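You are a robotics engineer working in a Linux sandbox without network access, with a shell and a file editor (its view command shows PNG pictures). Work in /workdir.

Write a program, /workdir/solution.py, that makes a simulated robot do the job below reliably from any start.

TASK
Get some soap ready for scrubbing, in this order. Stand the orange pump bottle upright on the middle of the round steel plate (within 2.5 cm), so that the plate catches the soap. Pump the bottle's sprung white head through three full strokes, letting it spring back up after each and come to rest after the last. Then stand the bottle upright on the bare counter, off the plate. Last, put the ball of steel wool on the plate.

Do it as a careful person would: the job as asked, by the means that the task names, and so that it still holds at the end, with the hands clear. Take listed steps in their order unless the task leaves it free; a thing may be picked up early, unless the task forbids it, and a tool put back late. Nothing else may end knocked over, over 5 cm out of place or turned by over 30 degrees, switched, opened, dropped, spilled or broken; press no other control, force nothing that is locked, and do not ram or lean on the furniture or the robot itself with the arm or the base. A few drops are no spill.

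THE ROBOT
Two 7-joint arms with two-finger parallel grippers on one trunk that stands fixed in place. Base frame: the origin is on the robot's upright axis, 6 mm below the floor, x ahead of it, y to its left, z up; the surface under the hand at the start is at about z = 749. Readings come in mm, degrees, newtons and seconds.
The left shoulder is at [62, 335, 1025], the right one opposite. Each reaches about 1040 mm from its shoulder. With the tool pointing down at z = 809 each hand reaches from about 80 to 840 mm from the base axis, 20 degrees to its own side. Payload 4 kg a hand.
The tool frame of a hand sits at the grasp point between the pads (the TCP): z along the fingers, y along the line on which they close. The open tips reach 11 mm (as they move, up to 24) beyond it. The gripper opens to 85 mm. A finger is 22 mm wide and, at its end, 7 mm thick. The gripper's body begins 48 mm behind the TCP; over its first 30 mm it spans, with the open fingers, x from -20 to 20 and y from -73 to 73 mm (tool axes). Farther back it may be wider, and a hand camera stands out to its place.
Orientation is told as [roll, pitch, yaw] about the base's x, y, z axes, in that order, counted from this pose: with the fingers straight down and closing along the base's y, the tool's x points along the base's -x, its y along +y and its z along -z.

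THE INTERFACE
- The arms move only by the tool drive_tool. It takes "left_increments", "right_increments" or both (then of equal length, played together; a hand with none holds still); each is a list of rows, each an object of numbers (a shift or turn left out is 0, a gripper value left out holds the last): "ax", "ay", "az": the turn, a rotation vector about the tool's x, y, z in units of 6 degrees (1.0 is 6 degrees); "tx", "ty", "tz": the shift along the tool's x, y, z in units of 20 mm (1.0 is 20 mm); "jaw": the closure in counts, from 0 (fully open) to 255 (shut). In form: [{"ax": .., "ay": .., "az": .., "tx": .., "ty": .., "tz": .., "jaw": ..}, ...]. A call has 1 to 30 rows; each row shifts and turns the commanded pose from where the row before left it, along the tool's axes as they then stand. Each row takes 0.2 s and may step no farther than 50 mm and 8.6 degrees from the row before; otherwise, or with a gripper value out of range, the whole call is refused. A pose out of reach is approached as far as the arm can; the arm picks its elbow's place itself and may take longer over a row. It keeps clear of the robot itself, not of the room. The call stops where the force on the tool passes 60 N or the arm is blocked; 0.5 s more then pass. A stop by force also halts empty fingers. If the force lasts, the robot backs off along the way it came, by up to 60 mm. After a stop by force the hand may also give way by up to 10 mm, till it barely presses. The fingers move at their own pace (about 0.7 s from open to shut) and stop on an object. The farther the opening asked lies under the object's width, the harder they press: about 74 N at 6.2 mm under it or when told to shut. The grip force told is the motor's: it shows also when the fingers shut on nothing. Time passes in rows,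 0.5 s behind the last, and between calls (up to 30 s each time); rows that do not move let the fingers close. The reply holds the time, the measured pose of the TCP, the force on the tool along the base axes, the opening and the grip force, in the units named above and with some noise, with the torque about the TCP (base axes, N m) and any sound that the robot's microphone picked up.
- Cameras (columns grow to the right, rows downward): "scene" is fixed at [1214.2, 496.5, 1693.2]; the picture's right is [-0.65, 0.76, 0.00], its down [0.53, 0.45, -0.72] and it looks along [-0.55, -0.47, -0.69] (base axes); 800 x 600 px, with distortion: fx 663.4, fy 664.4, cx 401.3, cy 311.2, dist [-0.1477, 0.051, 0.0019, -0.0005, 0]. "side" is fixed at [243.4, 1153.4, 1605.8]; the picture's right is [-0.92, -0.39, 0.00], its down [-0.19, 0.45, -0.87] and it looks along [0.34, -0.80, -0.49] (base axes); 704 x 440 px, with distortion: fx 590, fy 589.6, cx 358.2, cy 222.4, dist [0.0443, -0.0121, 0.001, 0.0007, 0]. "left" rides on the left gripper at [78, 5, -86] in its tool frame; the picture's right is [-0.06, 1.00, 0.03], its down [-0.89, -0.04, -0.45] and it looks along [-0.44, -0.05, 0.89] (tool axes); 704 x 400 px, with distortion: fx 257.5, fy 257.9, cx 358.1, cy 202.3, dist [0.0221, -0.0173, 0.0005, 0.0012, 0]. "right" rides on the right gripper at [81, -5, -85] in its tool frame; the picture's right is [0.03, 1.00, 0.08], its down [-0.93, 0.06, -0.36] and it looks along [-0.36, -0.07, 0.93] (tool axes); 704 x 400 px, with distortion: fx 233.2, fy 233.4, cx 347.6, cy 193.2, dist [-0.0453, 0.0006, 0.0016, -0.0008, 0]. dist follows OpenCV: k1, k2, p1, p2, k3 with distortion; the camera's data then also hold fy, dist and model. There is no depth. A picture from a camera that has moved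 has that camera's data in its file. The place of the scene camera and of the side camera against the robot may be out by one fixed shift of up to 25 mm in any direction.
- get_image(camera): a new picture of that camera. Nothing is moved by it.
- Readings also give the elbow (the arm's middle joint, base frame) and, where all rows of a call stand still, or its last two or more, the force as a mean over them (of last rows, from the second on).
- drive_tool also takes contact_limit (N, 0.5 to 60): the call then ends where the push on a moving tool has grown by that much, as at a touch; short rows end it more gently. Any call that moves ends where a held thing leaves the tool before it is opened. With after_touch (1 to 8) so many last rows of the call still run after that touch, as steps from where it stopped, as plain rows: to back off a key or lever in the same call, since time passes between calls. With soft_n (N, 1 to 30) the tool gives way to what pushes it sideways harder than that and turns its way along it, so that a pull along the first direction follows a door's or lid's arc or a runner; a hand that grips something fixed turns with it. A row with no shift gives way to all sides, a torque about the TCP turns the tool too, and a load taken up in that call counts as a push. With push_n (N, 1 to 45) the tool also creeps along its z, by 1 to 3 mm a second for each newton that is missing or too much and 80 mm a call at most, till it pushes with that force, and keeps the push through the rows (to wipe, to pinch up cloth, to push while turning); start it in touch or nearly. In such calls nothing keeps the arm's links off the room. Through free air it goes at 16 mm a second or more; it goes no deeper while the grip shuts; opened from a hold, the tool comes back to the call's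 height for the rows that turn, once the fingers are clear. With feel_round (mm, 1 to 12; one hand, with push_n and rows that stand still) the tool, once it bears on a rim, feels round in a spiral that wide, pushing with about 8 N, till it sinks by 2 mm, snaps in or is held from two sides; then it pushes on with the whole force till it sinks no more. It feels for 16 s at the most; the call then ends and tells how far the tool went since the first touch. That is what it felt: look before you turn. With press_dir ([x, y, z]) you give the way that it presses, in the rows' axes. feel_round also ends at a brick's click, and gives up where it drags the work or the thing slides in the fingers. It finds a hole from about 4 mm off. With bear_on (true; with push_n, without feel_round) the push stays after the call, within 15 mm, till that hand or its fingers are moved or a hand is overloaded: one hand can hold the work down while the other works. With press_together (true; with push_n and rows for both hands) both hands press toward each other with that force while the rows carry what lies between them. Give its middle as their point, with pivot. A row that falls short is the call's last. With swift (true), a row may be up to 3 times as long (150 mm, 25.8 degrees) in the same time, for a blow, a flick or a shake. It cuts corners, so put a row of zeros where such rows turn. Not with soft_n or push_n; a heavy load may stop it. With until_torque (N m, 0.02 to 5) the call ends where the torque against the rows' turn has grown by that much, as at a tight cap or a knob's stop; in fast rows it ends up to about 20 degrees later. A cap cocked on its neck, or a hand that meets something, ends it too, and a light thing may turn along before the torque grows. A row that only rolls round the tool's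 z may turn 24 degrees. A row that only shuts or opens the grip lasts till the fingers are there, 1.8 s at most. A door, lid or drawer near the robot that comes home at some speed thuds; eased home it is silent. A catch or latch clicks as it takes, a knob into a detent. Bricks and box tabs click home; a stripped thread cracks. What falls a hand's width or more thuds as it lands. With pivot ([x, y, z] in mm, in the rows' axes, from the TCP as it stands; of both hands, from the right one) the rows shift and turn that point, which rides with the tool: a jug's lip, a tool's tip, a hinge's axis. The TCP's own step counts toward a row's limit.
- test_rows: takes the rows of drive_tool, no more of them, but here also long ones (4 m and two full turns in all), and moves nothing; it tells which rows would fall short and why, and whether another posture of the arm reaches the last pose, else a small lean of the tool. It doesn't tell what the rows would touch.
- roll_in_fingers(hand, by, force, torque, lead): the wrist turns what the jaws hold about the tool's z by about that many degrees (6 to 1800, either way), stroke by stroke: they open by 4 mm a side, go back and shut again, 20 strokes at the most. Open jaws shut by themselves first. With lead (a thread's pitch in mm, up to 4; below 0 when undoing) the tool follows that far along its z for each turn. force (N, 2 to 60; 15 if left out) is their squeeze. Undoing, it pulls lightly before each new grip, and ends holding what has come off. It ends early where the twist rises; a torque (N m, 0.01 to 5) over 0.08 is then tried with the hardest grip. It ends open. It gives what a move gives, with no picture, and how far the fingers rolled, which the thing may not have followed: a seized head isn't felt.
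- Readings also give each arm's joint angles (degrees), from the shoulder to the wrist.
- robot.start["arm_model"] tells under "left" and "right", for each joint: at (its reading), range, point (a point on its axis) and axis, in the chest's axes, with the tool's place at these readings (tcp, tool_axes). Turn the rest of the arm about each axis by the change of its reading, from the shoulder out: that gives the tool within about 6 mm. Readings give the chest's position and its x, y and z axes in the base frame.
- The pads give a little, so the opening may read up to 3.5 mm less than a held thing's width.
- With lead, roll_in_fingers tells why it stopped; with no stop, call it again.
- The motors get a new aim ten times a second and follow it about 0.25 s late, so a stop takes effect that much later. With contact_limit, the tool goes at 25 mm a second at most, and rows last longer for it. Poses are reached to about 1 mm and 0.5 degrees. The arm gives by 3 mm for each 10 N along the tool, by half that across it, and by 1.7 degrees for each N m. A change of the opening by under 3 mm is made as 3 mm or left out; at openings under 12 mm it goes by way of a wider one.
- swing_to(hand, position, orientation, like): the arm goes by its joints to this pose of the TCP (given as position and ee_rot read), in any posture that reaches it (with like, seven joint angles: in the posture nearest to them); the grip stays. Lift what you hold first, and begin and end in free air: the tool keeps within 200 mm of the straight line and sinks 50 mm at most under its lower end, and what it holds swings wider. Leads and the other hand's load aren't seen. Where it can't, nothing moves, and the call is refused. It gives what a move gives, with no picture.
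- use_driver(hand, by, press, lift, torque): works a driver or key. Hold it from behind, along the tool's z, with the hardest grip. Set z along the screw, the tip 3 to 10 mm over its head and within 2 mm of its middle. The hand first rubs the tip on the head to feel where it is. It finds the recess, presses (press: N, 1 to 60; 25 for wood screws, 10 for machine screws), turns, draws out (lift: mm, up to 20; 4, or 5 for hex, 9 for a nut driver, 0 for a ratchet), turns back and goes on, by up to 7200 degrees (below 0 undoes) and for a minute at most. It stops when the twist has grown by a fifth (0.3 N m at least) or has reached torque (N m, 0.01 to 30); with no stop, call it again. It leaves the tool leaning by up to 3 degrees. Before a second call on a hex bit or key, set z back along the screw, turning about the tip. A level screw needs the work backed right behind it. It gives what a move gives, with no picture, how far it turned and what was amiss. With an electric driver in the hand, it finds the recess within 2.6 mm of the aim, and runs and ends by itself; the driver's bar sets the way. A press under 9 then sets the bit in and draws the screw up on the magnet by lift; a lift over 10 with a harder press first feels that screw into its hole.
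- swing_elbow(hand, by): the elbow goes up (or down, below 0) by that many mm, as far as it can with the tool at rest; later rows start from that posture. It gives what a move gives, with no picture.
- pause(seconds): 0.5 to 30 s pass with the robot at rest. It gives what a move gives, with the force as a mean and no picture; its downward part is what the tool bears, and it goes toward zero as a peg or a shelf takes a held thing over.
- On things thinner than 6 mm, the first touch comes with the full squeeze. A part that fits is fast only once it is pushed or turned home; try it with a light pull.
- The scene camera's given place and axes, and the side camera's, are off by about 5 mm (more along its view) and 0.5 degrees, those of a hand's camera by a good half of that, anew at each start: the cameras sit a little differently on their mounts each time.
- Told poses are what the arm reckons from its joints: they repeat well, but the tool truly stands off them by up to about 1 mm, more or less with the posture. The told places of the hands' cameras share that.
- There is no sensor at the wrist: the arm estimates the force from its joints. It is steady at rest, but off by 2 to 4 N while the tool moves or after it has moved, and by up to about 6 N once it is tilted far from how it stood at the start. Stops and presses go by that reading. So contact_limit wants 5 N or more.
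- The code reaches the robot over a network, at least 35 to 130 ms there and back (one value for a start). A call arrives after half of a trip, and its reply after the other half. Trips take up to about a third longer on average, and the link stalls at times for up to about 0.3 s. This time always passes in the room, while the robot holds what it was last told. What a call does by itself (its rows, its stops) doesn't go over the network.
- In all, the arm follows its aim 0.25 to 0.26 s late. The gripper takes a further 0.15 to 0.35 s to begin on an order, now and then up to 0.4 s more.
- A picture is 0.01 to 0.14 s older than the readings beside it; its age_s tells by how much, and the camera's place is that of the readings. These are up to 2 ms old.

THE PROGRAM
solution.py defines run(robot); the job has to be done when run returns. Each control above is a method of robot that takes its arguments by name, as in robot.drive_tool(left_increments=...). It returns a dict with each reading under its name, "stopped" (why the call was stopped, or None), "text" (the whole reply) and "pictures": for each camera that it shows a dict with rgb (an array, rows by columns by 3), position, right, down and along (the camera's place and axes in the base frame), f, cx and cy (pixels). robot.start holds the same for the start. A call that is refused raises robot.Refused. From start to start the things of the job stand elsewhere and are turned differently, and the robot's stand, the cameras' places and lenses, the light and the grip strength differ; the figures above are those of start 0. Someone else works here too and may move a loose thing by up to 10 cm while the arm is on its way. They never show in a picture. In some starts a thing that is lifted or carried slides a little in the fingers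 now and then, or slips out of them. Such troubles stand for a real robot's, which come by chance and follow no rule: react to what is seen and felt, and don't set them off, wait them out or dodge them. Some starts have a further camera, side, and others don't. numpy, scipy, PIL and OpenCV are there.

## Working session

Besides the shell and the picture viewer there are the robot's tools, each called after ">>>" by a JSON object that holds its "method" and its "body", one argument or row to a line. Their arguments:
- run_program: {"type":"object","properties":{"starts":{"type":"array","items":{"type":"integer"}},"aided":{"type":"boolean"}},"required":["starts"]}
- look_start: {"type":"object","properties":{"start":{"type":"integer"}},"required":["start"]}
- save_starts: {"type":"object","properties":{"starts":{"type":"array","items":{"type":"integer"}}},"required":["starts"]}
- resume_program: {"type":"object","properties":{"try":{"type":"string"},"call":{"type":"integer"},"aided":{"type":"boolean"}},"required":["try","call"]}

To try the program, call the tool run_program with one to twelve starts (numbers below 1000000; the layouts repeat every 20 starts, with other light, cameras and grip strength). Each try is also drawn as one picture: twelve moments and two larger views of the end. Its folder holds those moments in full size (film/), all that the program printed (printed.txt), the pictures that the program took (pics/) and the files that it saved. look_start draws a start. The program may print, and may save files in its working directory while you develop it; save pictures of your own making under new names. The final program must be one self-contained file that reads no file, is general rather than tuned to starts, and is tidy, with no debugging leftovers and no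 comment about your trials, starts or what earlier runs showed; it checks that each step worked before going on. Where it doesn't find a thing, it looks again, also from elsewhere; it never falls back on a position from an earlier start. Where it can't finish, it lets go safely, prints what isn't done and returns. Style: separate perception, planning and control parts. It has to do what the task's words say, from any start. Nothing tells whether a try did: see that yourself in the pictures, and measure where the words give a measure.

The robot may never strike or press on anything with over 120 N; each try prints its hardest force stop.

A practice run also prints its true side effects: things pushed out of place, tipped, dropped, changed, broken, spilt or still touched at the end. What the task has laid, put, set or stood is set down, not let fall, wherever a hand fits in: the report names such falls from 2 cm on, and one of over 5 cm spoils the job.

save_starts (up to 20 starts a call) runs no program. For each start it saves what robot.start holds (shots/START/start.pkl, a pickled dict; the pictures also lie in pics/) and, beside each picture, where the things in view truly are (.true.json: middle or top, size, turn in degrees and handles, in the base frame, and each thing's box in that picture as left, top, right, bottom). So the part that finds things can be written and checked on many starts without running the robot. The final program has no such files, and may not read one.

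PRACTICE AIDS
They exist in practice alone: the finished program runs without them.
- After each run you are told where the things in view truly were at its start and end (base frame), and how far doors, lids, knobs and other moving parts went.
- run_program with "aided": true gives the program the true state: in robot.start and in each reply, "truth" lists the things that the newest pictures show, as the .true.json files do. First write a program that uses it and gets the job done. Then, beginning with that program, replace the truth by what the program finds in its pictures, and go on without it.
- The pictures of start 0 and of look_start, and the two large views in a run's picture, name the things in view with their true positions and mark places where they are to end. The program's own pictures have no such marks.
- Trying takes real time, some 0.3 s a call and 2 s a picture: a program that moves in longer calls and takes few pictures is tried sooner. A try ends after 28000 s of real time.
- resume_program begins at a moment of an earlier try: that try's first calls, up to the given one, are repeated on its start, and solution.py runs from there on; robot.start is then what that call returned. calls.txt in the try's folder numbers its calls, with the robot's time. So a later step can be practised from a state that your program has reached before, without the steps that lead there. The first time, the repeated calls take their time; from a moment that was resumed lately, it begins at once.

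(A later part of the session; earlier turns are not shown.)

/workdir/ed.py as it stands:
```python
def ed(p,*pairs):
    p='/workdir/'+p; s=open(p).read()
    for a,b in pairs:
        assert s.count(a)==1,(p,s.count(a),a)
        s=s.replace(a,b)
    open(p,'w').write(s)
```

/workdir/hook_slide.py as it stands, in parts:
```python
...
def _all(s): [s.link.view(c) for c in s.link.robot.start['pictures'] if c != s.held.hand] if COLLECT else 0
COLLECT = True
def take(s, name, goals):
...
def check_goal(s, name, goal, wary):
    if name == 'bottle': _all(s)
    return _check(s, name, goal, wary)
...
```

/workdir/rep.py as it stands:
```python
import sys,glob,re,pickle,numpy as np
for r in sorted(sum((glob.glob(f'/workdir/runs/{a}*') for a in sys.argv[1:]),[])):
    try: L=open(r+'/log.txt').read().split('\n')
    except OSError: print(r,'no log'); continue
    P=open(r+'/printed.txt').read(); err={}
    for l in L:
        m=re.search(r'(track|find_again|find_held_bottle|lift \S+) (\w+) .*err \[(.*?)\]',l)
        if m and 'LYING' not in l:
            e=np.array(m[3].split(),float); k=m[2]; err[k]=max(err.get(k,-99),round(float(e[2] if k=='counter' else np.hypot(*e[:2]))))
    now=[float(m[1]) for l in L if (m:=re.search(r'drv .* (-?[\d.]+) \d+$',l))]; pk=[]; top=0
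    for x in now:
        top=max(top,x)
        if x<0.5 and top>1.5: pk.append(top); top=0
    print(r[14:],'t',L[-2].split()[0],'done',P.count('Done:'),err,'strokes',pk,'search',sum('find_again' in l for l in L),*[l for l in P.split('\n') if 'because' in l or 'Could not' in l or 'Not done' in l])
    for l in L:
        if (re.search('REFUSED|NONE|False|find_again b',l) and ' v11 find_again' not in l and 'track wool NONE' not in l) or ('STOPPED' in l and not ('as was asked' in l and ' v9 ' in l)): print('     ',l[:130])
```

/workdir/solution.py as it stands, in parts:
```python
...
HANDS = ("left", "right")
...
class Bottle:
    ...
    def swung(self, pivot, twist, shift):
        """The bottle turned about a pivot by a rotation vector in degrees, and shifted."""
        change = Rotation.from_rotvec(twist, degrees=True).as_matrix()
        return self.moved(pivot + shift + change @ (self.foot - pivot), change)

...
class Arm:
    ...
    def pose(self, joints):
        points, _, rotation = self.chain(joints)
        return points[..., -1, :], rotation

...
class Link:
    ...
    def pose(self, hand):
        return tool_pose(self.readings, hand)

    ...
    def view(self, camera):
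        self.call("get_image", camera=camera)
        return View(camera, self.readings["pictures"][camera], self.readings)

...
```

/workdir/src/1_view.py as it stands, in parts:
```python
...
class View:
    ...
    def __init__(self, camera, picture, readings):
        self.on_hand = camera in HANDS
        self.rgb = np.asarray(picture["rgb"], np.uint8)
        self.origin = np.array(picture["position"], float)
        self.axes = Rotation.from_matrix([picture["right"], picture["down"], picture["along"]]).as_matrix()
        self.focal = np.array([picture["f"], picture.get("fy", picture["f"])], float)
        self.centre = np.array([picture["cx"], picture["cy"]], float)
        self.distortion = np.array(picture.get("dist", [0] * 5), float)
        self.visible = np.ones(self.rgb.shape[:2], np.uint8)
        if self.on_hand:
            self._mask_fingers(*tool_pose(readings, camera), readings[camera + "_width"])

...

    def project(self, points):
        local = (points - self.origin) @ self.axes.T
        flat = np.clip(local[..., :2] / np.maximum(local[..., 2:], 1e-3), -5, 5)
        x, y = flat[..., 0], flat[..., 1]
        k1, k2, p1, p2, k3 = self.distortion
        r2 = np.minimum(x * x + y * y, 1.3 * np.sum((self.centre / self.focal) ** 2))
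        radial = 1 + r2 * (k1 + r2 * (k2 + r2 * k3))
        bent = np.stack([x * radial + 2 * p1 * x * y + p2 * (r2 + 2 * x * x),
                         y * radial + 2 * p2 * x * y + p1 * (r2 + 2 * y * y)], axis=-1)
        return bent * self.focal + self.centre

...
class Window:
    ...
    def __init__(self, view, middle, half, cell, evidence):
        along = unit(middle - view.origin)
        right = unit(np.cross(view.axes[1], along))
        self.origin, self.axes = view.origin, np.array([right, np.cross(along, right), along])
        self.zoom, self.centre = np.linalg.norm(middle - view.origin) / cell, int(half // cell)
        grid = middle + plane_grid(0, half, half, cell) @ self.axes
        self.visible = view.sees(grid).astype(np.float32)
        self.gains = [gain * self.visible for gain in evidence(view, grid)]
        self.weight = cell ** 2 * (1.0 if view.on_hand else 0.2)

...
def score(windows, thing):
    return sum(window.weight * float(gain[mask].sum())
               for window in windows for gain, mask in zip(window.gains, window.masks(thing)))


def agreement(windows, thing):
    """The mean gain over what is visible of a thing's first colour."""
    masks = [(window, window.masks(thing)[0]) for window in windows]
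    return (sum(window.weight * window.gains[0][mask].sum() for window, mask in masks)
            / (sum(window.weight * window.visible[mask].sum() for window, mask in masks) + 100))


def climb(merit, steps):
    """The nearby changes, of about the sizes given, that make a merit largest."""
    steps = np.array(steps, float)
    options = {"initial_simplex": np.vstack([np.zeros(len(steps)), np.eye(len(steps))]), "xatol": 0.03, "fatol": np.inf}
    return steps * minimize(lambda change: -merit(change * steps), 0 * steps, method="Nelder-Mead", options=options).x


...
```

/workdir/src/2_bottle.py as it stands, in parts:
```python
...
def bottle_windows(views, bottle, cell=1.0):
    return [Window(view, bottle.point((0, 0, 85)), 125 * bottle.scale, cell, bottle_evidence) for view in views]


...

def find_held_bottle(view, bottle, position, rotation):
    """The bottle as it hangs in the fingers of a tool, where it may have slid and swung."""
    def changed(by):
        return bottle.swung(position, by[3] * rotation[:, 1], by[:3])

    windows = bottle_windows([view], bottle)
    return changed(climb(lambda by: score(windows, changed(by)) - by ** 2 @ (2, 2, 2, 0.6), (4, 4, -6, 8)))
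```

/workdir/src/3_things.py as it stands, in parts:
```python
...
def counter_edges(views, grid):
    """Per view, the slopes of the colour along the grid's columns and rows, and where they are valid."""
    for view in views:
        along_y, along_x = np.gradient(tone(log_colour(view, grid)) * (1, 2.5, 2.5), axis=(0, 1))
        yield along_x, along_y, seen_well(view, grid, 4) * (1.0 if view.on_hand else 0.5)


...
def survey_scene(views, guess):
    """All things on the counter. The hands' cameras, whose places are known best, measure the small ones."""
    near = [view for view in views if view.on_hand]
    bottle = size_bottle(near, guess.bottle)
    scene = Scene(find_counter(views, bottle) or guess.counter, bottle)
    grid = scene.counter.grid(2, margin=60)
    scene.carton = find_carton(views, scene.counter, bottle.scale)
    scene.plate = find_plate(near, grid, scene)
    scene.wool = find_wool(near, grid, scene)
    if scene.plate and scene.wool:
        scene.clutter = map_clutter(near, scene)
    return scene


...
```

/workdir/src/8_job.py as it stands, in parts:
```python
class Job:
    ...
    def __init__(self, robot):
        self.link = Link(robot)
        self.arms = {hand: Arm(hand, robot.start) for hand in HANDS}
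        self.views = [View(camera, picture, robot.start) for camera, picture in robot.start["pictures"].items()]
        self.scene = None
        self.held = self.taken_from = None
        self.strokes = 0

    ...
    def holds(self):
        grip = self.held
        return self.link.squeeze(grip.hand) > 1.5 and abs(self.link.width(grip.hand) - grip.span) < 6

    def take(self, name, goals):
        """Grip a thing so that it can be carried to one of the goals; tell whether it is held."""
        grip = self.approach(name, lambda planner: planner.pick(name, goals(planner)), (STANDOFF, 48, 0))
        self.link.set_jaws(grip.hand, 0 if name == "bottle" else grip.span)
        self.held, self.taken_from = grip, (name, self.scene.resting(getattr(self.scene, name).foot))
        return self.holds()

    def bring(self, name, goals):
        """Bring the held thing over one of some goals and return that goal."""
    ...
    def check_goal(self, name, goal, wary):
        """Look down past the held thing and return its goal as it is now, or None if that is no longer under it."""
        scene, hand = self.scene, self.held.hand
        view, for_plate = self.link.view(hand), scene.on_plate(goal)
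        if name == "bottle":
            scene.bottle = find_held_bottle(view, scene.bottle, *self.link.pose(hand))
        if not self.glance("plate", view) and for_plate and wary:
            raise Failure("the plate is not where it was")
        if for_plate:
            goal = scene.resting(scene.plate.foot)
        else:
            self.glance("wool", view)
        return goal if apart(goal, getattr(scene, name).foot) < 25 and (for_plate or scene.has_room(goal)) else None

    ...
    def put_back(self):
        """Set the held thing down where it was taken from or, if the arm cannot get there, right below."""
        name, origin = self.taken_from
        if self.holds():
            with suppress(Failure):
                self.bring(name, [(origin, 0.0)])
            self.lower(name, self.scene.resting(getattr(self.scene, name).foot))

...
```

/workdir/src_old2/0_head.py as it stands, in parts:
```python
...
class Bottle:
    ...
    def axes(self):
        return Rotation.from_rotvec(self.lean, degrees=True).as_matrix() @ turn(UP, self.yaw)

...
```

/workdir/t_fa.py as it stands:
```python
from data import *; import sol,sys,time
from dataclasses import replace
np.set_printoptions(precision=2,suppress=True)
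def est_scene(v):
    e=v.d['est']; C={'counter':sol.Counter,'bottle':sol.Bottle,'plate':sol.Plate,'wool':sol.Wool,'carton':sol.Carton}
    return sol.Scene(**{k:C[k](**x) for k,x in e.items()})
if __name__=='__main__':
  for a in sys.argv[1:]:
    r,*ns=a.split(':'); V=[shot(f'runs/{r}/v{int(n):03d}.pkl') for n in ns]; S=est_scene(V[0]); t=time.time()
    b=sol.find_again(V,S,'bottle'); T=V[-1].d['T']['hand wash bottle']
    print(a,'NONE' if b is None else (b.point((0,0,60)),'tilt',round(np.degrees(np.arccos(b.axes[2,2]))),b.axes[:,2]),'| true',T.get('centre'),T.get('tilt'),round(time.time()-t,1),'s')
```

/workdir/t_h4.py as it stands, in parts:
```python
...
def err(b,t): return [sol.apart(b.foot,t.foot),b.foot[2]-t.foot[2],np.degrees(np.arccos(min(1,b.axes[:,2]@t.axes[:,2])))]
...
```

```bash
cd /workdir && export OMP_NUM_THREADS=1 && rm -rf src_old4 && cp -r src src_old4 && python3 - <<'E'
from ed import ed
ed('src/1_view.py',
("        self.on_hand = camera in HANDS\n","        self.exact = camera in HANDS\n"),
("        if self.on_hand:\n","        if camera in HANDS:\n"),
("    def project(self, points):",'''    def aligned(self, shift):
        """Correct the camera's place by a measured shift, after which it counts as exact as a hand's."""
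        self.origin, self.exact = self.origin + shift, True
        return self

    def project(self, points):'''),
("1.0 if view.on_hand else 0.2","1.0 if view.exact else 0.2"))
ed('src/3_things.py',("1.0 if view.on_hand else 0.5","1.0 if view.exact else 0.5"),("if view.on_hand]","if view.exact]"))
s=open('src/2_bottle.py').read(); i=s.index('def find_held_bottle')
s=s[:i]+'''def camera_shift(view, bottle):
    """The shift of a camera that brings its picture onto the bottle's known place; None if it is not in plain view."""
    def changed(by):
        return replace(seen, foot=seen.foot + by @ windows[0].axes[:2])

    windows, seen = bottle_windows([view], bottle), bottle
    for step in (12, 4):
        seen = changed(climb(lambda by: score(windows, changed(by)), (step, step)))
    return bottle.foot - seen.foot if agreement(windows, seen) > 0.6 else None


def find_held_bottle(views, bottle, position, rotation):
    """The bottle as it hangs in the fingers of a tool, where it may have slid and swung a little."""
    def changed(by):
        return bottle.swung(position, by[3] * rotation[:, 1], rotation @ by[:3])

    def merit(by):
        return score(windows, changed(by)) - 100 * np.sum(np.abs(by / usual) ** 3)

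    windows, usual, slide = bottle_windows(views, bottle), np.array([9, 5, 10, 8]), np.zeros(4)
    for step in (1, 0.4):
        slide = slide + climb(lambda by: merit(slide + by), step * usual)
    return changed(slide)


'''
open('src/2_bottle.py','w').write(s)
ed('src/8_job.py',
("        self.scene = None\n","        self.fixed_cameras = [camera for camera in robot.start[\"pictures\"] if camera not in HANDS]\n        self.camera_shifts = dict.fromkeys(HANDS, np.zeros(3))\n        self.scene = None\n"),
('''    def take(self, name, goals):''','''    def align_cameras(self):
        """Measure on the gripped bottle how far off the fixed cameras are, so that they can watch it on its way."""
        for camera in self.fixed_cameras:
            shift = camera_shift(self.link.view(camera), self.scene.bottle)
            if shift is not None:
                self.camera_shifts[camera] = shift

    def take(self, name, goals):'''),
('''getattr(self.scene, name).foot))
        return self.holds()''','''getattr(self.scene, name).foot))
        if name == "bottle" and self.holds():
            self.align_cameras()
        return self.holds()'''),
('''            scene.bottle = find_held_bottle(view, scene.bottle, *self.link.pose(hand))''',
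'''            others = [self.link.view(camera).aligned(shift) for camera, shift in self.camera_shifts.items()
                      if camera != hand]
            scene.bottle = find_held_bottle([view, *others], scene.bottle, *self.link.pose(hand))'''),
('''                self.bring(name, [(origin, 0.0)])''','''                self.check_goal(name, self.bring(name, [(origin, 0.0)]), wary=False)'''))
E
tail -5 src_old4/2_bottle.py | cat -A | cut -c1-30; ./build.sh dev; awk 'length>120' src/[0-9]*.py; grep -n on_hand src/*.py
cat > t_tmp.py <<'E'
from t_h4 import *
A=np.array([err(sol.find_held_bottle([v.aligned(0) for v in V],e,P,R),t) for n,V,e,t,(P,R),ag in D]); print(np.sqrt((A**2).mean(0)),A.max(0),A.min(0))
E
python3 t_tmp.py; sed -i 's/^COLLECT = True/COLLECT = False/' hook_slide.py; cat hook_slide.py >> solution.py
```

```text
$
    windows = bottle_windows([
    return changed(climb(lambd
$
$
[5.8 3.  2.4] [14.7  5.  11.7] [ 0.5 -8.1  0.1]
```

>>> {"method": "run_program", "body": {
  "starts": [211,502,203,212,213,214,415,516],
  "aided": true
}}

```text
start 211: the program ran to its end; ended at 349 s after 240 calls; force stops 0; side effects: none; picture: runs/029_start211/film.png
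truly, at the start (base frame, mm): hand wash bottle middle [602.0, -76.0, 777.0], turned -177.0 degrees; steel side plate middle [730.0, 86.0, 722.0], turned 46.0 degrees; hand wash pump middle [600.0, -55.0, 869.0], slid to -0.0 (shut 0.0, open 15.0); utility counter top [748.0, 48.0, 715.0], turned 139.0 degrees; steel scourer middle [837.0, 184.0, 732.0]; lantern charger wall switch middle [674.0, -358.0, 882.0], turned to -11.0 degrees (shut -11.0, open 11.0); lantern charging cradle plug middle [628.0, -419.0, 878.0], turned -131.0 degrees; lantern charging cradle middle [537.0, -250.0, 729.0], turned -131.0 degrees; lantern charging cradle cord middle [605.0, -387.0, 754.0]; checked towel middle [483.0, 625.0, 982.0], its own corners [[595.0, 547.0, 853.0], [398.0, 718.0, 841.0], [370.0, 700.0, 852.0], [572.0, 534.0, 842.0]], 9% lying open; yard door bolt middle [319.0, -488.0, 970.0], slid to 0.0 (shut 0.0, open 48.0)
truly, at the end (base frame, mm): hand wash bottle middle [686.0, -80.0, 777.0], turned -138.0 degrees; steel side plate middle [730.0, 86.0, 722.0], turned 46.0 degrees; hand wash pump middle [672.0, -65.0, 869.0], slid to -0.0 (shut 0.0, open 15.0); utility counter top [748.0, 48.0, 715.0], turned 139.0 degrees; steel scourer middle [730.0, 83.0, 736.0]; yard door bolt middle [319.0, -488.0, 970.0], slid to 0.0 (shut 0.0, open 48.0)
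truly, parts that move: hand wash pump slides from 0 (shut) to 15 (open) mm: -0 at the start, -0 to 15.3 on the way, -0 at the end; lantern charger wall switch turns from -11 (shut) to 11 (open) degrees: -11 at the start, -11 to -11 on the way, -11 at the end; yard door bolt slides from 0 (shut) to 48 (open) mm: 0 at the start, 0 to 0 on the way, 0 at the end; laundry cupboard door turns from 0 (shut) to 105 (open) degrees: 0 at the start, 0 to 0 on the way, 0 at the end; top utility drawer slides from 0 (shut) to 305 (open) mm: 0 at the start, 0 to 0 on the way, 0 at the end
Done: find the things
Done: feel the counter's height
Done: stand the bottle on the plate
Done: pump three full strokes
Done: stand the bottle on the bare counter
Done: put the steel wool on the plate
Done: check the result

start 502: the program ran to its end; ended at 362 s after 247 calls; force stops 0; side effects: none; picture: runs/029_start502/film.png
truly, at the start (base frame, mm): hand wash bottle middle [702.0, -132.0, 927.0], turned 15.0 degrees; steel side plate middle [662.0, 73.0, 867.0], turned -132.0 degrees; hand wash pump middle [708.0, -154.0, 1028.0], slid to -0.0 (shut 0.0, open 17.0); utility counter top [751.0, 42.0, 859.0], turned 139.0 degrees; steel scourer middle [759.0, 225.0, 877.0]; lantern charging cradle middle [523.0, -288.0, 875.0], turned -131.0 degrees; yard door bolt middle [286.0, -552.0, 1162.0], slid to 0.0 (shut 0.0, open 52.0); lantern charger wall switch middle [675.0, -404.0, 1057.0], turned to -11.0 degrees (shut -11.0, open 11.0); lantern charging cradle plug middle [625.0, -472.0, 1052.0], turned -131.0 degrees
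truly, at the end (base frame, mm): hand wash bottle middle [531.0, -65.0, 927.0], turned 27.0 degrees; steel side plate middle [663.0, 73.0, 867.0], turned -132.0 degrees; hand wash pump middle [541.0, -85.0, 1028.0], slid to -0.0 (shut 0.0, open 17.0); utility counter top [751.0, 42.0, 859.0], turned 139.0 degrees; steel scourer middle [664.0, 80.0, 881.0]; yard door bolt middle [286.0, -552.0, 1162.0], slid to 0.0 (shut 0.0, open 52.0)
truly, parts that move: hand wash pump slides from 0 (shut) to 17 (open) mm: -0 at the start, -0 to 16.8 on the way, -0 at the end; yard door bolt slides from 0 (shut) to 52 (open) mm: 0 at the start, 0 to 0 on the way, 0 at the end; lantern charger wall switch turns from -11 (shut) to 11 (open) degrees: -11 at the start, -11 to -11 on the way, -11 at the end; top utility drawer slides from 0 (shut) to 336 (open) mm: 0 at the start, 0 to 0 on the way, 0 at the end
Done: find the things
Done: feel the counter's height
Done: stand the bottle on the plate
Done: pump three full strokes
Done: stand the bottle on the bare counter
Done: put the steel wool on the plate
Done: check the result

start 203: the program ran to its end; ended at 249 s after 173 calls; force stops 0; side effects: none; picture: runs/029_start203/film.png
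truly, at the start (base frame, mm): hand wash bottle middle [591.0, 159.0, 943.0], turned -81.0 degrees; steel side plate middle [467.0, 358.0, 883.0], turned 94.0 degrees; hand wash pump middle [568.0, 155.0, 1045.0], slid to -0.0 (shut 0.0, open 17.0); utility counter top [600.0, 428.0, 875.0], turned 174.0 degrees; steel scourer middle [432.0, 585.0, 893.0]; lantern charging cradle middle [602.0, 25.0, 891.0], turned -96.0 degrees; yard door bolt middle [559.0, -329.0, 1183.0], slid to 0.0 (shut 0.0, open 53.0); lantern charging cradle plug middle [792.0, -68.0, 1071.0], turned -96.0 degrees; lantern charger wall switch middle [794.0, 16.0, 1076.0], turned to -11.0 degrees (shut -11.0, open 11.0); checked towel middle [-7.0, 775.0, 1211.0], its own corners [[142.0, 775.0, 1069.0], [-146.0, 810.0, 1062.0], [-155.0, 764.0, 1060.0], [133.0, 750.0, 1056.0]], 9% lying open
truly, at the end (base frame, mm): hand wash bottle middle [507.0, 179.0, 943.0], turned -81.0 degrees; steel side plate middle [468.0, 358.0, 883.0], turned 94.0 degrees; hand wash pump middle [484.0, 176.0, 1045.0], slid to -0.0 (shut 0.0, open 17.0); utility counter top [600.0, 428.0, 875.0], turned 174.0 degrees; steel scourer middle [469.0, 358.0, 897.0]; yard door bolt middle [559.0, -329.0, 1183.0], slid to 0.0 (shut 0.0, open 53.0); washing powder box middle [732.0, 496.0, 1006.0], turned -125.0 degrees
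truly, parts that move: hand wash pump slides from 0 (shut) to 17 (open) mm: -0 at the start, -0 to 16.9 on the way, -0 at the end; yard door bolt slides from 0 (shut) to 53 (open) mm: 0 at the start, 0 to 0 on the way, 0 at the end; lantern charger wall switch turns from -11 (shut) to 11 (open) degrees: -11 at the start, -11 to -11 on the way, -11 at the end; top utility drawer slides from 0 (shut) to 337 (open) mm: 0 at the start, 0 to 0 on the way, 0 at the end
Done: find the things
Done: feel the counter's height
Done: stand the bottle on the plate
Done: pump three full strokes
Done: stand the bottle on the bare counter
Done: put the steel wool on the plate
Done: check the result

start 212: the program ran to its end; ended at 273 s after 175 calls; force stops 0; side effects: none; picture: runs/029_start212/film.png
truly, at the start (base frame, mm): hand wash bottle middle [525.0, -133.0, 839.0], turned -21.0 degrees; steel side plate middle [717.0, 33.0, 778.0], turned 125.0 degrees; hand wash pump middle [517.0, -155.0, 941.0], slid to -0.0 (shut 0.0, open 17.0); utility counter top [850.0, -54.0, 770.0], turned 138.0 degrees; steel scourer middle [787.0, 166.0, 788.0]; lantern charging cradle middle [610.0, -381.0, 784.0], turned -132.0 degrees
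truly, at the end (base frame, mm): hand wash bottle middle [632.0, -134.0, 839.0], turned -21.0 degrees; steel side plate middle [718.0, 33.0, 778.0], turned 125.0 degrees; hand wash pump middle [624.0, -155.0, 941.0], slid to -0.0 (shut 0.0, open 17.0); utility counter top [850.0, -54.0, 770.0], turned 138.0 degrees; steel scourer middle [720.0, 33.0, 792.0]; yard door bolt middle [363.0, -642.0, 1040.0], slid to 0.0 (shut 0.0, open 53.0)
truly, parts that move: hand wash pump slides from 0 (shut) to 17 (open) mm: -0 at the start, -0 to 17 on the way, -0 at the end; yard door bolt slides from 0 (shut) to 53 (open) mm: 0 at the start, 0 to 0 on the way, 0 at the end; lantern charger wall switch turns from -11 (shut) to 11 (open) degrees: -11 at the start, -11 to -11 on the way, -11 at the end; top utility drawer slides from 0 (shut) to 340 (open) mm: 0 at the start, 0 to 0 on the way, 0 at the end
Done: find the things
Done: feel the counter's height
Done: stand the bottle on the plate
Done: pump three full strokes
Done: stand the bottle on the bare counter
Done: put the steel wool on the plate
Done: check the result

start 213: the program ran to its end; ended at 257 s after 173 calls; force stops 0; side effects: none; picture: runs/029_start213/film.png
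truly, at the start (base frame, mm): hand wash bottle middle [363.0, -215.0, 770.0], turned -98.0 degrees; steel side plate middle [643.0, 25.0, 716.0], turned 28.0 degrees; hand wash pump middle [343.0, -212.0, 862.0], slid to -0.0 (shut 0.0, open 15.0); utility counter top [761.0, 63.0, 708.0], turned 139.0 degrees; steel scourer middle [793.0, 173.0, 725.0]; lantern charging cradle plug middle [642.0, -401.0, 867.0], turned -131.0 degrees; yard door bolt middle [334.0, -470.0, 958.0], slid to 0.0 (shut 0.0, open 47.0); lantern charger wall switch middle [688.0, -340.0, 871.0], turned to -11.0 degrees (shut -11.0, open 11.0); lantern charging cradle middle [552.0, -233.0, 722.0], turned -131.0 degrees; lantern charging cradle cord middle [619.0, -370.0, 746.0]
truly, at the end (base frame, mm): hand wash bottle middle [508.0, -91.0, 770.0], turned -173.0 degrees; steel side plate middle [643.0, 24.0, 716.0], turned 28.0 degrees; hand wash pump middle [505.0, -71.0, 862.0], slid to -0.0 (shut 0.0, open 15.0); utility counter top [761.0, 63.0, 708.0], turned 139.0 degrees; steel scourer middle [642.0, 28.0, 729.0]
truly, parts that move: hand wash pump slides from 0 (shut) to 15 (open) mm: -0 at the start, -0 to 15.2 on the way, -0 at the end; yard door bolt slides from 0 (shut) to 47 (open) mm: 0 at the start, 0 to 0 on the way, 0 at the end; lantern charger wall switch turns from -11 (shut) to 11 (open) degrees: -11 at the start, -11 to -11 on the way, -11 at the end; laundry cupboard door turns from 0 (shut) to 105 (open) degrees: 0 at the start, 0 to 0 on the way, 0 at the end; top utility drawer slides from 0 (shut) to 304 (open) mm: 0 at the start, 0 to 0 on the way, 0 at the end
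Done: find the things
Done: feel the counter's height
Done: stand the bottle on the plate
Done: pump three full strokes
Done: stand the bottle on the bare counter
Done: put the steel wool on the plate
Done: check the result

start 214: the program ran to its end; ended at 261 s after 179 calls; force stops 0; side effects: none; picture: runs/029_start214/film.png
truly, at the start (base frame, mm): hand wash bottle middle [400.0, 200.0, 820.0], turned 15.0 degrees; steel side plate middle [460.0, 431.0, 761.0], turned 14.0 degrees; hand wash pump middle [406.0, 178.0, 921.0], slid to -0.0 (shut 0.0, open 17.0); utility counter top [577.0, 468.0, 753.0], turned 176.0 degrees; steel scourer middle [514.0, 661.0, 771.0]; washing powder box middle [644.0, 561.0, 866.0], turned -81.0 degrees; lantern charging cradle middle [594.0, 71.0, 767.0], turned -94.0 degrees; yard door bolt middle [565.0, -280.0, 1018.0], slid to 0.0 (shut 0.0, open 52.0); lantern charging cradle plug middle [785.0, -14.0, 921.0], turned -94.0 degrees; lantern charger wall switch middle [783.0, 69.0, 926.0], turned to -11.0 degrees (shut -11.0, open 11.0); lantern charging cradle cord middle [745.0, -3.0, 792.0]; clothes peg middle [502.0, 847.0, 761.0], turned 150.0 degrees
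truly, at the end (base frame, mm): hand wash bottle middle [612.0, 332.0, 820.0], turned 15.0 degrees; steel side plate middle [461.0, 431.0, 761.0], turned 14.0 degrees; hand wash pump middle [618.0, 310.0, 921.0], slid to -0.0 (shut 0.0, open 17.0); utility counter top [577.0, 468.0, 753.0], turned 176.0 degrees; steel scourer middle [460.0, 427.0, 775.0]; yard door bolt middle [565.0, -280.0, 1018.0], slid to 0.0 (shut 0.0, open 52.0)
truly, parts that move: hand wash pump slides from 0 (shut) to 17 (open) mm: -0 at the start, -0 to 16.6 on the way, -0 at the end; yard door bolt slides from 0 (shut) to 52 (open) mm: 0 at the start, 0 to 0 on the way, 0 at the end; lantern charger wall switch turns from -11 (shut) to 11 (open) degrees: -11 at the start, -11 to -11 on the way, -11 at the end; laundry cupboard door turns from 0 (shut) to 105 (open) degrees: 0 at the start, 0 to 0 on the way, 0 at the end; top utility drawer slides from 0 (shut) to 333 (open) mm: 62.3 at the start, 62.3 to 62.3 on the way, 62.3 at the end
Done: find the things
Done: feel the counter's height
Done: stand the bottle on the plate
Done: pump three full strokes
Done: stand the bottle on the bare counter
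Done: put the steel wool on the plate
Done: check the result

start 415: the program ran to its end; ended at 271 s after 176 calls; force stops 0; side effects: none; picture: runs/029_start415/film.png
truly, at the start (base frame, mm): hand wash bottle middle [692.0, -136.0, 720.0], turned 128.0 degrees; steel side plate middle [655.0, 81.0, 667.0], turned 4.0 degrees; hand wash pump middle [707.0, -124.0, 809.0], slid to -0.0 (shut 0.0, open 15.0); utility counter top [775.0, 43.0, 660.0], turned 135.0 degrees; steel scourer middle [783.0, 263.0, 676.0]; checked towel middle [550.0, 615.0, 900.0], its own corners [[652.0, 534.0, 774.0], [471.0, 713.0, 766.0], [443.0, 689.0, 772.0], [631.0, 522.0, 766.0]], 10% lying open; lantern charger wall switch middle [682.0, -344.0, 814.0], turned to -11.0 degrees (shut -11.0, open 11.0); lantern charging cradle plug middle [634.0, -400.0, 810.0], turned -135.0 degrees; lantern charging cradle middle [556.0, -233.0, 673.0], turned -135.0 degrees; yard door bolt middle [332.0, -451.0, 895.0], slid to 0.0 (shut 0.0, open 46.0); lantern charging cradle cord middle [614.0, -370.0, 695.0]; washing powder box middle [871.0, 82.0, 761.0], turned -123.0 degrees
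truly, at the end (base frame, mm): hand wash bottle middle [602.0, -79.0, 720.0], turned 155.0 degrees; steel side plate middle [655.0, 81.0, 667.0], turned 4.0 degrees; hand wash pump middle [610.0, -61.0, 809.0], slid to -0.0 (shut 0.0, open 15.0); utility counter top [775.0, 43.0, 660.0], turned 135.0 degrees; steel scourer middle [654.0, 83.0, 680.0]
truly, parts that move: hand wash pump slides from 0 (shut) to 15 (open) mm: -0 at the start, -0 to 14.8 on the way, -0 at the end; lantern charger wall switch turns from -11 (shut) to 11 (open) degrees: -11 at the start, -11 to -11 on the way, -11 at the end; yard door bolt slides from 0 (shut) to 46 (open) mm: 0 at the start, 0 to 0 on the way, 0 at the end; laundry cupboard door turns from 0 (shut) to 105 (open) degrees: 0 at the start, 0 to 0 on the way, 0 at the end; top utility drawer slides from 0 (shut) to 295 (open) mm: 0 at the start, 0 to 0 on the way, 0 at the end; middle utility drawer slides from 0 (shut) to 295 (open) mm: 0 at the start, 0 to 0 on the way, 0 at the end
Done: find the things
Done: feel the counter's height
Done: stand the bottle on the plate
Done: pump three full strokes
Done: stand the bottle on the bare counter
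Done: put the steel wool on the plate
Done: check the result

start 516: the program ran to its end; ended at 264 s after 186 calls; force stops 0; side effects: none; picture: runs/029_start516/film.png
truly, at the start (base frame, mm): hand wash bottle middle [613.0, -155.0, 830.0], turned -114.0 degrees; steel side plate middle [739.0, -57.0, 777.0], turned 130.0 degrees; hand wash pump middle [594.0, -146.0, 919.0], slid to -0.0 (shut 0.0, open 15.0); utility counter top [807.0, -10.0, 769.0], turned 136.0 degrees; steel scourer middle [883.0, 152.0, 786.0]; yard door bolt middle [370.0, -515.0, 1041.0], slid to 0.0 (shut 0.0, open 46.0); lantern charging cradle middle [591.0, -291.0, 784.0], turned -134.0 degrees; lantern charger wall switch middle [720.0, -401.0, 946.0], turned to -11.0 degrees (shut -11.0, open 11.0); lantern charging cradle plug middle [673.0, -459.0, 942.0], turned -134.0 degrees; checked towel middle [569.0, 564.0, 1065.0], its own corners [[670.0, 486.0, 942.0], [490.0, 666.0, 940.0], [463.0, 636.0, 927.0], [655.0, 467.0, 928.0]], 9% lying open
truly, at the end (base frame, mm): hand wash bottle middle [727.0, -227.0, 830.0], turned -115.0 degrees; steel side plate middle [740.0, -56.0, 777.0], turned 130.0 degrees; hand wash pump middle [709.0, -218.0, 919.0], slid to -0.0 (shut 0.0, open 15.0); utility counter top [807.0, -10.0, 769.0], turned 136.0 degrees; steel scourer middle [736.0, -54.0, 789.0]; yard door bolt middle [370.0, -515.0, 1041.0], slid to 0.0 (shut 0.0, open 46.0)
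truly, parts that move: hand wash pump slides from 0 (shut) to 15 (open) mm: -0 at the start, -0 to 14.9 on the way, -0 at the end; yard door bolt slides from 0 (shut) to 46 (open) mm: 0 at the start, 0 to 0 on the way, 0 at the end; lantern charger wall switch turns from -11 (shut) to 11 (open) degrees: -11 at the start, -11 to -11 on the way, -11 at the end; bag clip arm turns from 0 (shut) to 60 (open) degrees: -0 at the start, -0 to -0 on the way, -0 at the end; bag clip arm turns from 0 (shut) to 60 (open) degrees: -0 at the start, -0 to -0 on the way, -0 at the end; bag clip arm turns from 0 (shut) to 60 (open) degrees: -0 at the start, -0 to -0 on the way, -0 at the end; top utility drawer slides from 0 (shut) to 297 (open) mm: 45.5 at the start, 45.5 to 45.5 on the way, 45.5 at the end
Done: find the things
Done: feel the counter's height
Done: stand the bottle on the plate
Done: pump three full strokes
Done: stand the bottle on the bare counter
Done: put the steel wool on the plate
Done: check the result
```

```bash
cd /workdir; python3 rep.py 029 | grep -v HOOK | cut -c1-150; for r in runs/029_*; do echo $r; grep -E "HOOK|find_held" $r/log.txt | sed -E 's/find_held_bottle bottle \[[^]]*\] -?[0-9]+//' | cut -c1-90; done
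```

```text
029_start203 t 246 done 7 {'bottle': 10, 'plate': 9, 'wool': 5, 'counter': 0} strokes [16.9, 16.9, 16.9] search 3
029_start211 t 349 done 7 {'bottle': 6, 'plate': 6, 'wool': 5, 'counter': 1} strokes [15.3, 15.3, 15.3, 8.2, 5.2] search 9
      226 v33 find_again bottle [733.1  79.8 719.6] 113 err [-3.9  1.8  0.6] 0 q -45 (4.3s)
      255 v38 STOPPED drive_tool stopped in row 19 (left hand): the force on the tool changed by as much as was asked; the commanded pos
      265 v40 find_again bottle [734.5  77.1 719.6] 106 err [-4.5  2.1  0.6] -1 q -33 (3.8s)
029_start212 t 268 done 7 {'bottle': 5, 'plate': 6, 'wool': 5, 'counter': 0} strokes [17.0, 17.0, 17.0] search 3
029_start213 t 253 done 7 {'bottle': 9, 'plate': 5, 'wool': 7, 'counter': 0} strokes [15.2, 15.2, 15.2] search 3
029_start214 t 258 done 7 {'bottle': 7, 'plate': 7, 'wool': 10, 'counter': 0} strokes [16.6, 16.6, 16.6] search 3
029_start415 t 267 done 7 {'bottle': 8, 'plate': 7, 'wool': 8, 'counter': 0} strokes [14.8, 14.8, 14.8] search 3
      100 v20 STOPPED drive_tool stopped in row 21 (right hand): the force on the tool changed by as much as was asked; the commanded po
029_start502 t 358 done 7 {'bottle': 8, 'plate': 7, 'wool': 8, 'counter': 0} strokes [1.8, 16.8, 16.8, 16.8] search 12
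      77 v16 STOPPED drive_tool stopped in row 5 (left hand): the held thing left the tool; the commanded pose is now the measured one
      77 v16 holds -> False (0.0s)
      91 v18 find_again bottle [ 711.9 -134.2  858.7] -73 err [ 1.9  5.8 -0.3] 2 q -2 (4.4s)
      119 v23 STOPPED drive_tool stopped in row 15 (left hand): the force on the tool changed by as much as was asked; the commanded pos
      119 v23 lower -> False (0.0s)
      128 v25 find_again bottle [ 712.6 -138.5  858.7] -76 err [ 1.6  6.5 -0.3] 2 q 0 (4.6s)
      145 v28 track bottle NONE q -52 (0.1s)
      154 v30 find_again bottle [ 675.3 -201.6  858.7] -86 err [ 1.3  6.4 -0.3] 3 q 1 (4.4s)
      180 v39 track plate NONE q 8 (0.0s)
029_start516 t 256 done 7 {'bottle': 8, 'plate': 9, 'wool': 9, 'counter': 1} strokes [14.9, 14.9, 14.9] search 3
runs/029_start203
81 v20  err [-6.9 -1.7  1.6] 0 slid [-0.2 -1.8  1.3] tilt 0.0 (0.2s)
196 v35  err [-9.8 -0.9 -0.1] 1 slid [-1.5  1.1 -7.7] tilt 1.0 (0.2s)
runs/029_start211
85 v16 HOOK slide False 14 -6
90 v20  err [ 1.4 -0.5  4.4] -1 slid [  8.9 -15.1 -11.6] tilt 5.0 (0.2s)
209 v31 HOOK slide False 7 -9
249 v38 HOOK slide False 10 -7
288 v45 HOOK slide False 6 0
291 v49  err [ 0.6 -1.1  3.6] 0 slid [ 10.5  -9.  -20.1] tilt 6.0 (0.2s)
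runs/029_start212
89 v19  err [-1.6 -0.2  4.4] 0 slid [0.7 0.4 4. ] tilt 0.0 (0.1s)
211 v30 HOOK slide False 8 0
216 v34  err [-0.3  1.2  2.6] 0 slid [-0.2  2.5 -5. ] tilt 0.0 (0.2s)
runs/029_start213
88 v16 HOOK slide False 15 -8
95 v18  LYING [-0.   0.1  1. ] err [ 1.5 -0.9  6.3] 0 slid [  2.9 -18.5 -11.7] tilt 7.0 (0
206 v33  err [ 0.2  1.7 -2.4] 0 slid [ 1.2 -1.7 -2.5] tilt 1.0 (0.2s)
runs/029_start214
82 v20  err [ 1.2 -7.1 -0.2] 1 slid [ 1.7 -5.9  0.5] tilt 3.0 (0.2s)
196 v31 HOOK slide False 15 -7
201 v35  LYING [-0.   0.1  1. ] err [  4.4 -10.    5.7] 0 slid [  7.9 -24.7 -12.9] tilt 8.
runs/029_start415
88 v16 HOOK slide False 7 0
93 v20  err [2.3 2.  6.4] 2 slid [ 3.   4.3 -1.6] tilt 1.0 (0.2s)
214 v35  err [1.  5.9 0.6] 1 slid [-0.3  1.3  0.5] tilt 1.0 (0.2s)
runs/029_start502
76 v16 HOOK slide False 16 0
113 v23 HOOK slide False 14 -6
180 v39  err [ 5.7 -6.2 -0.1] 0 slid [  8.5 -11.   -3.4] tilt 4.0 (0.2s)
308 v50 HOOK slide False 9 0
313 v54  err [3.4 3.  2.6] 0 slid [ 2.2  1.2 -6.1] tilt 0.0 (0.2s)
runs/029_start516
73 v16 HOOK slide False 7 -7
78 v20  err [ 5.  -0.4  6. ] 0 slid [19.  -7.1 -3.4] tilt 7.0 (0.2s)
205 v31 HOOK slide False 12 -8
209 v35  LYING [-0.1  0.1  1. ] err [ 5.1 -1.4  5.2] -1 slid [ 22.1  -7.8 -10.1] tilt 8.0 
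```

```bash
cd /workdir && export OMP_NUM_THREADS=1 && grep -B9 -A6 "HOOK slide False 7 -9" runs/029_start211/log.txt | cut -c1-130; grep -E "pick|carry" runs/029_start211/log.txt runs/029_start502/log.txt | cut -c18-130; sed -n '/def est_scene/,/^[a-z]/p' t_fa.py; cat src/5_arm.py
```

```text
200 v28 track bottle [731.   84.7 719.6] 119 err [-2.   4.7  0.6] 0 q 89 (0.1s)
202 v28   drv l 10 [728.9, 87.2, 877.9] [-0.1, -0.6, -0.4] 62.1 0.2 -0.0 0
202 v29 track bottle [730.8  85.5 719.6] 119 err [-2.2  5.5  0.6] 0 q 86 (0.1s)
204 v29   drv l 3 [728.9, 87.3, 878.4] [0.0, -0.4, -0.1] 20.9 64.8 -0.0 0
204 v29 holds -> True (0.0s)
204 v31 holds -> True (0.0s)
206 v31   drv l 3 [728.9, 87.2, 878.4] [-0.2, -0.7, -0.1] 37.1 0.0 -0.0 0
208 v31   drv l 2 [729.3, 86.9, 885.1] [0.6, 0.2, 0.0] 37.1 0.1 -0.0 0
209 v31   drv l 3 [729.3, 87.2, 886.0] [1.1, -0.3, 0.4] 20.9 64.1 -0.0 0
209 v31 HOOK slide False 7 -9
209 v31 holds -> True (0.0s)
211 v31   drv l 4 [716.7, 109.9, 902.1] [-0.2, 0.4, -1.8] 20.9 64.1 -0.0 10
212 v31   drv l 1 [717.0, 109.8, 901.9] [-0.5, 0.4, -1.8] 20.9 64.7 -0.0 9
216 v31   drv l 21 [717.5, 109.2, 879.1] [0.2, 1.1, 3.3] 20.9 65.1 8.2 10
216 v31 lower -> True (0.0s)
218 v31   drv l 3 [717.2, 109.2, 878.7] [-0.9, -0.8, -0.9] 62.1 0.0 -0.0 0
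/log.txt:61 v11 pick left tilt 10 cost 1.3 span 21 [ 27.  49. -13.  47.   2.  78.  51.] (1.5s)
/log.txt:85 v16 carry [723.7  86.5 719.6] turn 25 cost 0.1 (0.0s)
/log.txt:191 v26 pick left tilt 10 cost 1.0 span 21 [14. 55. -6. 33. -1. 85. 43.] (0.9s)
/log.txt:226 v33 pick left tilt 10 cost 1.4 span 21 [15. 58. -2. 26. -6. 89. 50.] (1.1s)
/log.txt:265 v40 pick left tilt 10 cost 1.4 span 21 [15. 61. -3. 20. -6. 93. 57.] (0.9s)
/log.txt:288 v45 carry [679.1 -74.7 715.6] turn 25 cost 1.2 (0.1s)
/log.txt:303 v50 pick left tilt 15 cost 3.2 span 47 [ 13.  64.   2.  39.   1.  62. -12.] (1.5s)
/log.txt:319 v53 carry [728.2  88.3 719.6] turn 0 cost 0.0 (0.0s)
/log.txt:52 v11 pick left tilt 40 cost 4.5 span 23 [ 14.  46. -17.  42. -19.  67.  53.] (0.4s)
/log.txt:76 v16 carry [662.9  78.5 862.7] turn 0 cost 0.0 (0.0s)
/log.txt:91 v18 pick left tilt 40 cost 4.4 span 23 [ 16.  47. -15.  40. -20.  68.  52.] (0.4s)
/log.txt:128 v25 pick left tilt 40 cost 4.4 span 23 [ 16.  50. -18.  33. -18.  73.  54.] (0.4s)
/log.txt:154 v30 pick left tilt 50 cost 5.6 span 23 [ 13.  52. -26.  41. -25.  66.  67.] (0.4s)
/log.txt:173 v35 carry [662.9  78.5 862.7] turn 25 cost 0.1 (0.0s)
/log.txt:288 v45 pick left tilt 20 cost 2.5 span 23 [ 10.  35.  -6.  47. -11.  84.  46.] (1.0s)
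/log.txt:308 v50 carry [534.7 -61.7 858.7] turn 0 cost 1.3 (0.1s)
/log.txt:324 v55 pick left tilt 15 cost 5.6 span 52 [ 3. 47. -3. 51. -5. 69. 26.] (1.8s)
/log.txt:340 v58 carry [664.5  76.9 862.7] turn 0 cost 0.0 (0.0s)
def est_scene(v):
    e=v.d['est']; C={'counter':sol.Counter,'bottle':sol.Bottle,'plate':sol.Plate,'wool':sol.Wool,'carton':sol.Carton}
    return sol.Scene(**{k:C[k](**x) for k,x in e.items()})
if __name__=='__main__':
# ---------------------------------------------------------------------------------------------
# Planning
# ---------------------------------------------------------------------------------------------

def shortfall(value, wanted, step):
    """A cost that is zero where a value is as large as wanted and one where it is a step short."""
    return (np.maximum(wanted - value, 0) / step) ** 2


def hand_spheres(width):
    """Spheres (x, y, z, radius) that cover the hand in its own frame; the first six are the pads."""
    gap, tip = width / 2, tip_reach(width)
    paired = ((6, gap + 3, tip - 6, 6), (-6, gap + 3, tip - 6, 6), (0, gap + 3, tip - 28, 12),
              (0, gap + 12, tip - 52, 19), (0, 43 + gap / 4, -65, 20), (55, 25, -147, 30))
    single = [(82, 0, -99, 30), (-45, 0, -100, 22)] + [(0, 0, -z, 41) for z in range(88, 280, 42)]
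    return np.array([(x, side * y, z, radius) for x, y, z, radius in paired for side in (-1, 1)] + single)


class Arm:
    """One arm's kinematics. Its methods work on stacks of postures, in radians."""

    def __init__(self, hand, start):
        model = start["arm_model"][hand]
        chest, axes = np.array(start["chest position"], float), np.array(start["chest axes"], float)
        self.zero = np.radians(model["at"])
        self.lowest, self.highest = np.radians(model["range"]).T
        self.points = chest + np.vstack([model["point"], model["tcp"]]) @ axes
        self.axes = unit(np.array(model["axis"]) @ axes)
        self.tool = Rotation.from_matrix((np.array(model["tool_axes"]) @ axes).T).as_matrix()
        self.shoulder = self.points[1]
        position, rotation = tool_pose(start, hand)
        camera = View(hand, start["pictures"][hand], start)
        self.eye = (camera.origin - position) @ rotation
        self.gaze = unit(camera.axes[2] - 0.2 * camera.axes[1]) @ rotation

    def chain(self, joints):
        """The places of the joints and the TCP, the joints' axes and the tool's rotation."""
        rotation = np.broadcast_to(np.eye(3), joints.shape[:-1] + (3, 3))
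        points, axes = [np.broadcast_to(self.points[0], joints.shape[:-1] + (3,))], []
        for axis, link, angle in zip(self.axes, np.diff(self.points, axis=0), np.moveaxis(joints - self.zero, -1, 0)):
            cross, angle = np.cross(np.eye(3), axis), angle[..., None, None]
            axes.append(rotation @ axis)
            rotation = rotation @ (np.eye(3) + np.sin(angle) * cross + (1 - np.cos(angle)) * (cross @ cross))
            points.append(points[-1] + rotation @ link)
        return np.stack(points, axis=-2), np.stack(axes, axis=-2), rotation @ self.tool

    def pose(self, joints):
        points, _, rotation = self.chain(joints)
        return points[..., -1, :], rotation

    def solve(self, positions, rotations, joints, rounds):
        """Move postures the least way toward poses, as the robot does; also tell which arrive."""
        for _ in range(rounds):
            points, axes, tool = self.chain(joints)
            twist = Rotation.from_matrix(rotations @ tool.swapaxes(1, 2)).as_rotvec()
            error = np.c_[positions - points[:, -1], 300 * twist]
            effect = np.concatenate([np.cross(axes, points[:, -1:] - points[:, :-1]), 300 * axes], axis=2)
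            damped = effect.swapaxes(1, 2) @ effect + 100 * np.eye(6)
            step = (effect @ np.linalg.solve(damped, error[..., None]))[..., 0]
            joints = joints + step / np.maximum(1, np.abs(step).max(axis=1, keepdims=True) / 0.35)
        return joints, np.linalg.norm(error, axis=1) < 3

    def postures(self, positions, rotations, lean):
        """Elbow-up postures for poses, the elbow leaning to one side by about so many radians."""
        wrist = positions - np.linalg.norm(self.points[-1] - self.points[5]) * rotations[..., 2] - self.shoulder
        joints = np.outer(lean, (1, 0, -1.4, 0, 0, 0, 0)) + np.radians((0, 35, 0, 75, 0, 55, 0))
        joints[:, 0] += self.axes[0, 2] * np.arctan2(wrist[:, 1], wrist[:, 0])
        roll = self.pose(joints)[1].swapaxes(1, 2) @ rotations
        joints[:, 6] = np.arctan2(roll[:, 1, 0] - roll[:, 0, 1], roll[:, 0, 0] + roll[:, 1, 1])
        return (self.solve(positions, rotations, joints, 12)[0] + np.pi) % (2 * np.pi) - np.pi

    def rests(self):
        """Postures with the hand drawn up near the shoulder."""
        return np.radians([(swivel, *fold) for swivel in (-60, -30, 0, 30, 55)
                           for fold in ((0, 0, 75, 0, 100, 0), (-15, 0, 85, 0, 105, 0), (-10, 0, 62, 0, 108, 0))])

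    def spheres(self, joints, width):
        """Centres and radii of spheres that cover the hand, the forearm and the upper arm, in this order."""
        points, _, rotation = self.chain(joints)
        hand = hand_spheres(width)
        shares = np.array([(0, 0, 4), (0, 1, 3), (0, 2, 2), (0, 3, 1), (0, 4, 0), (1, 3, 0), (2, 2, 0), (3, 1, 0)]) / 4
        centres = [points[..., -1:, :] + hand[:, :3] @ rotation.swapaxes(-1, -2), shares @ points[..., (1, 3, 5), :]]
        return np.concatenate(centres, axis=-2), np.r_[hand[:, 3], 65, 58, 58, 62, 85, 68, 62, 62]

    def strain(self, joints):
        """A cost for coming near the joints' stops or a straight wrist."""
        room = np.degrees(np.minimum(joints - self.lowest, self.highest - joints)).min(axis=-1)
        cost = shortfall(room, 22, 8) + shortfall(np.abs(np.degrees(joints[..., 5])), 18, 6)
        return np.where(room > 3, cost, np.inf)
```

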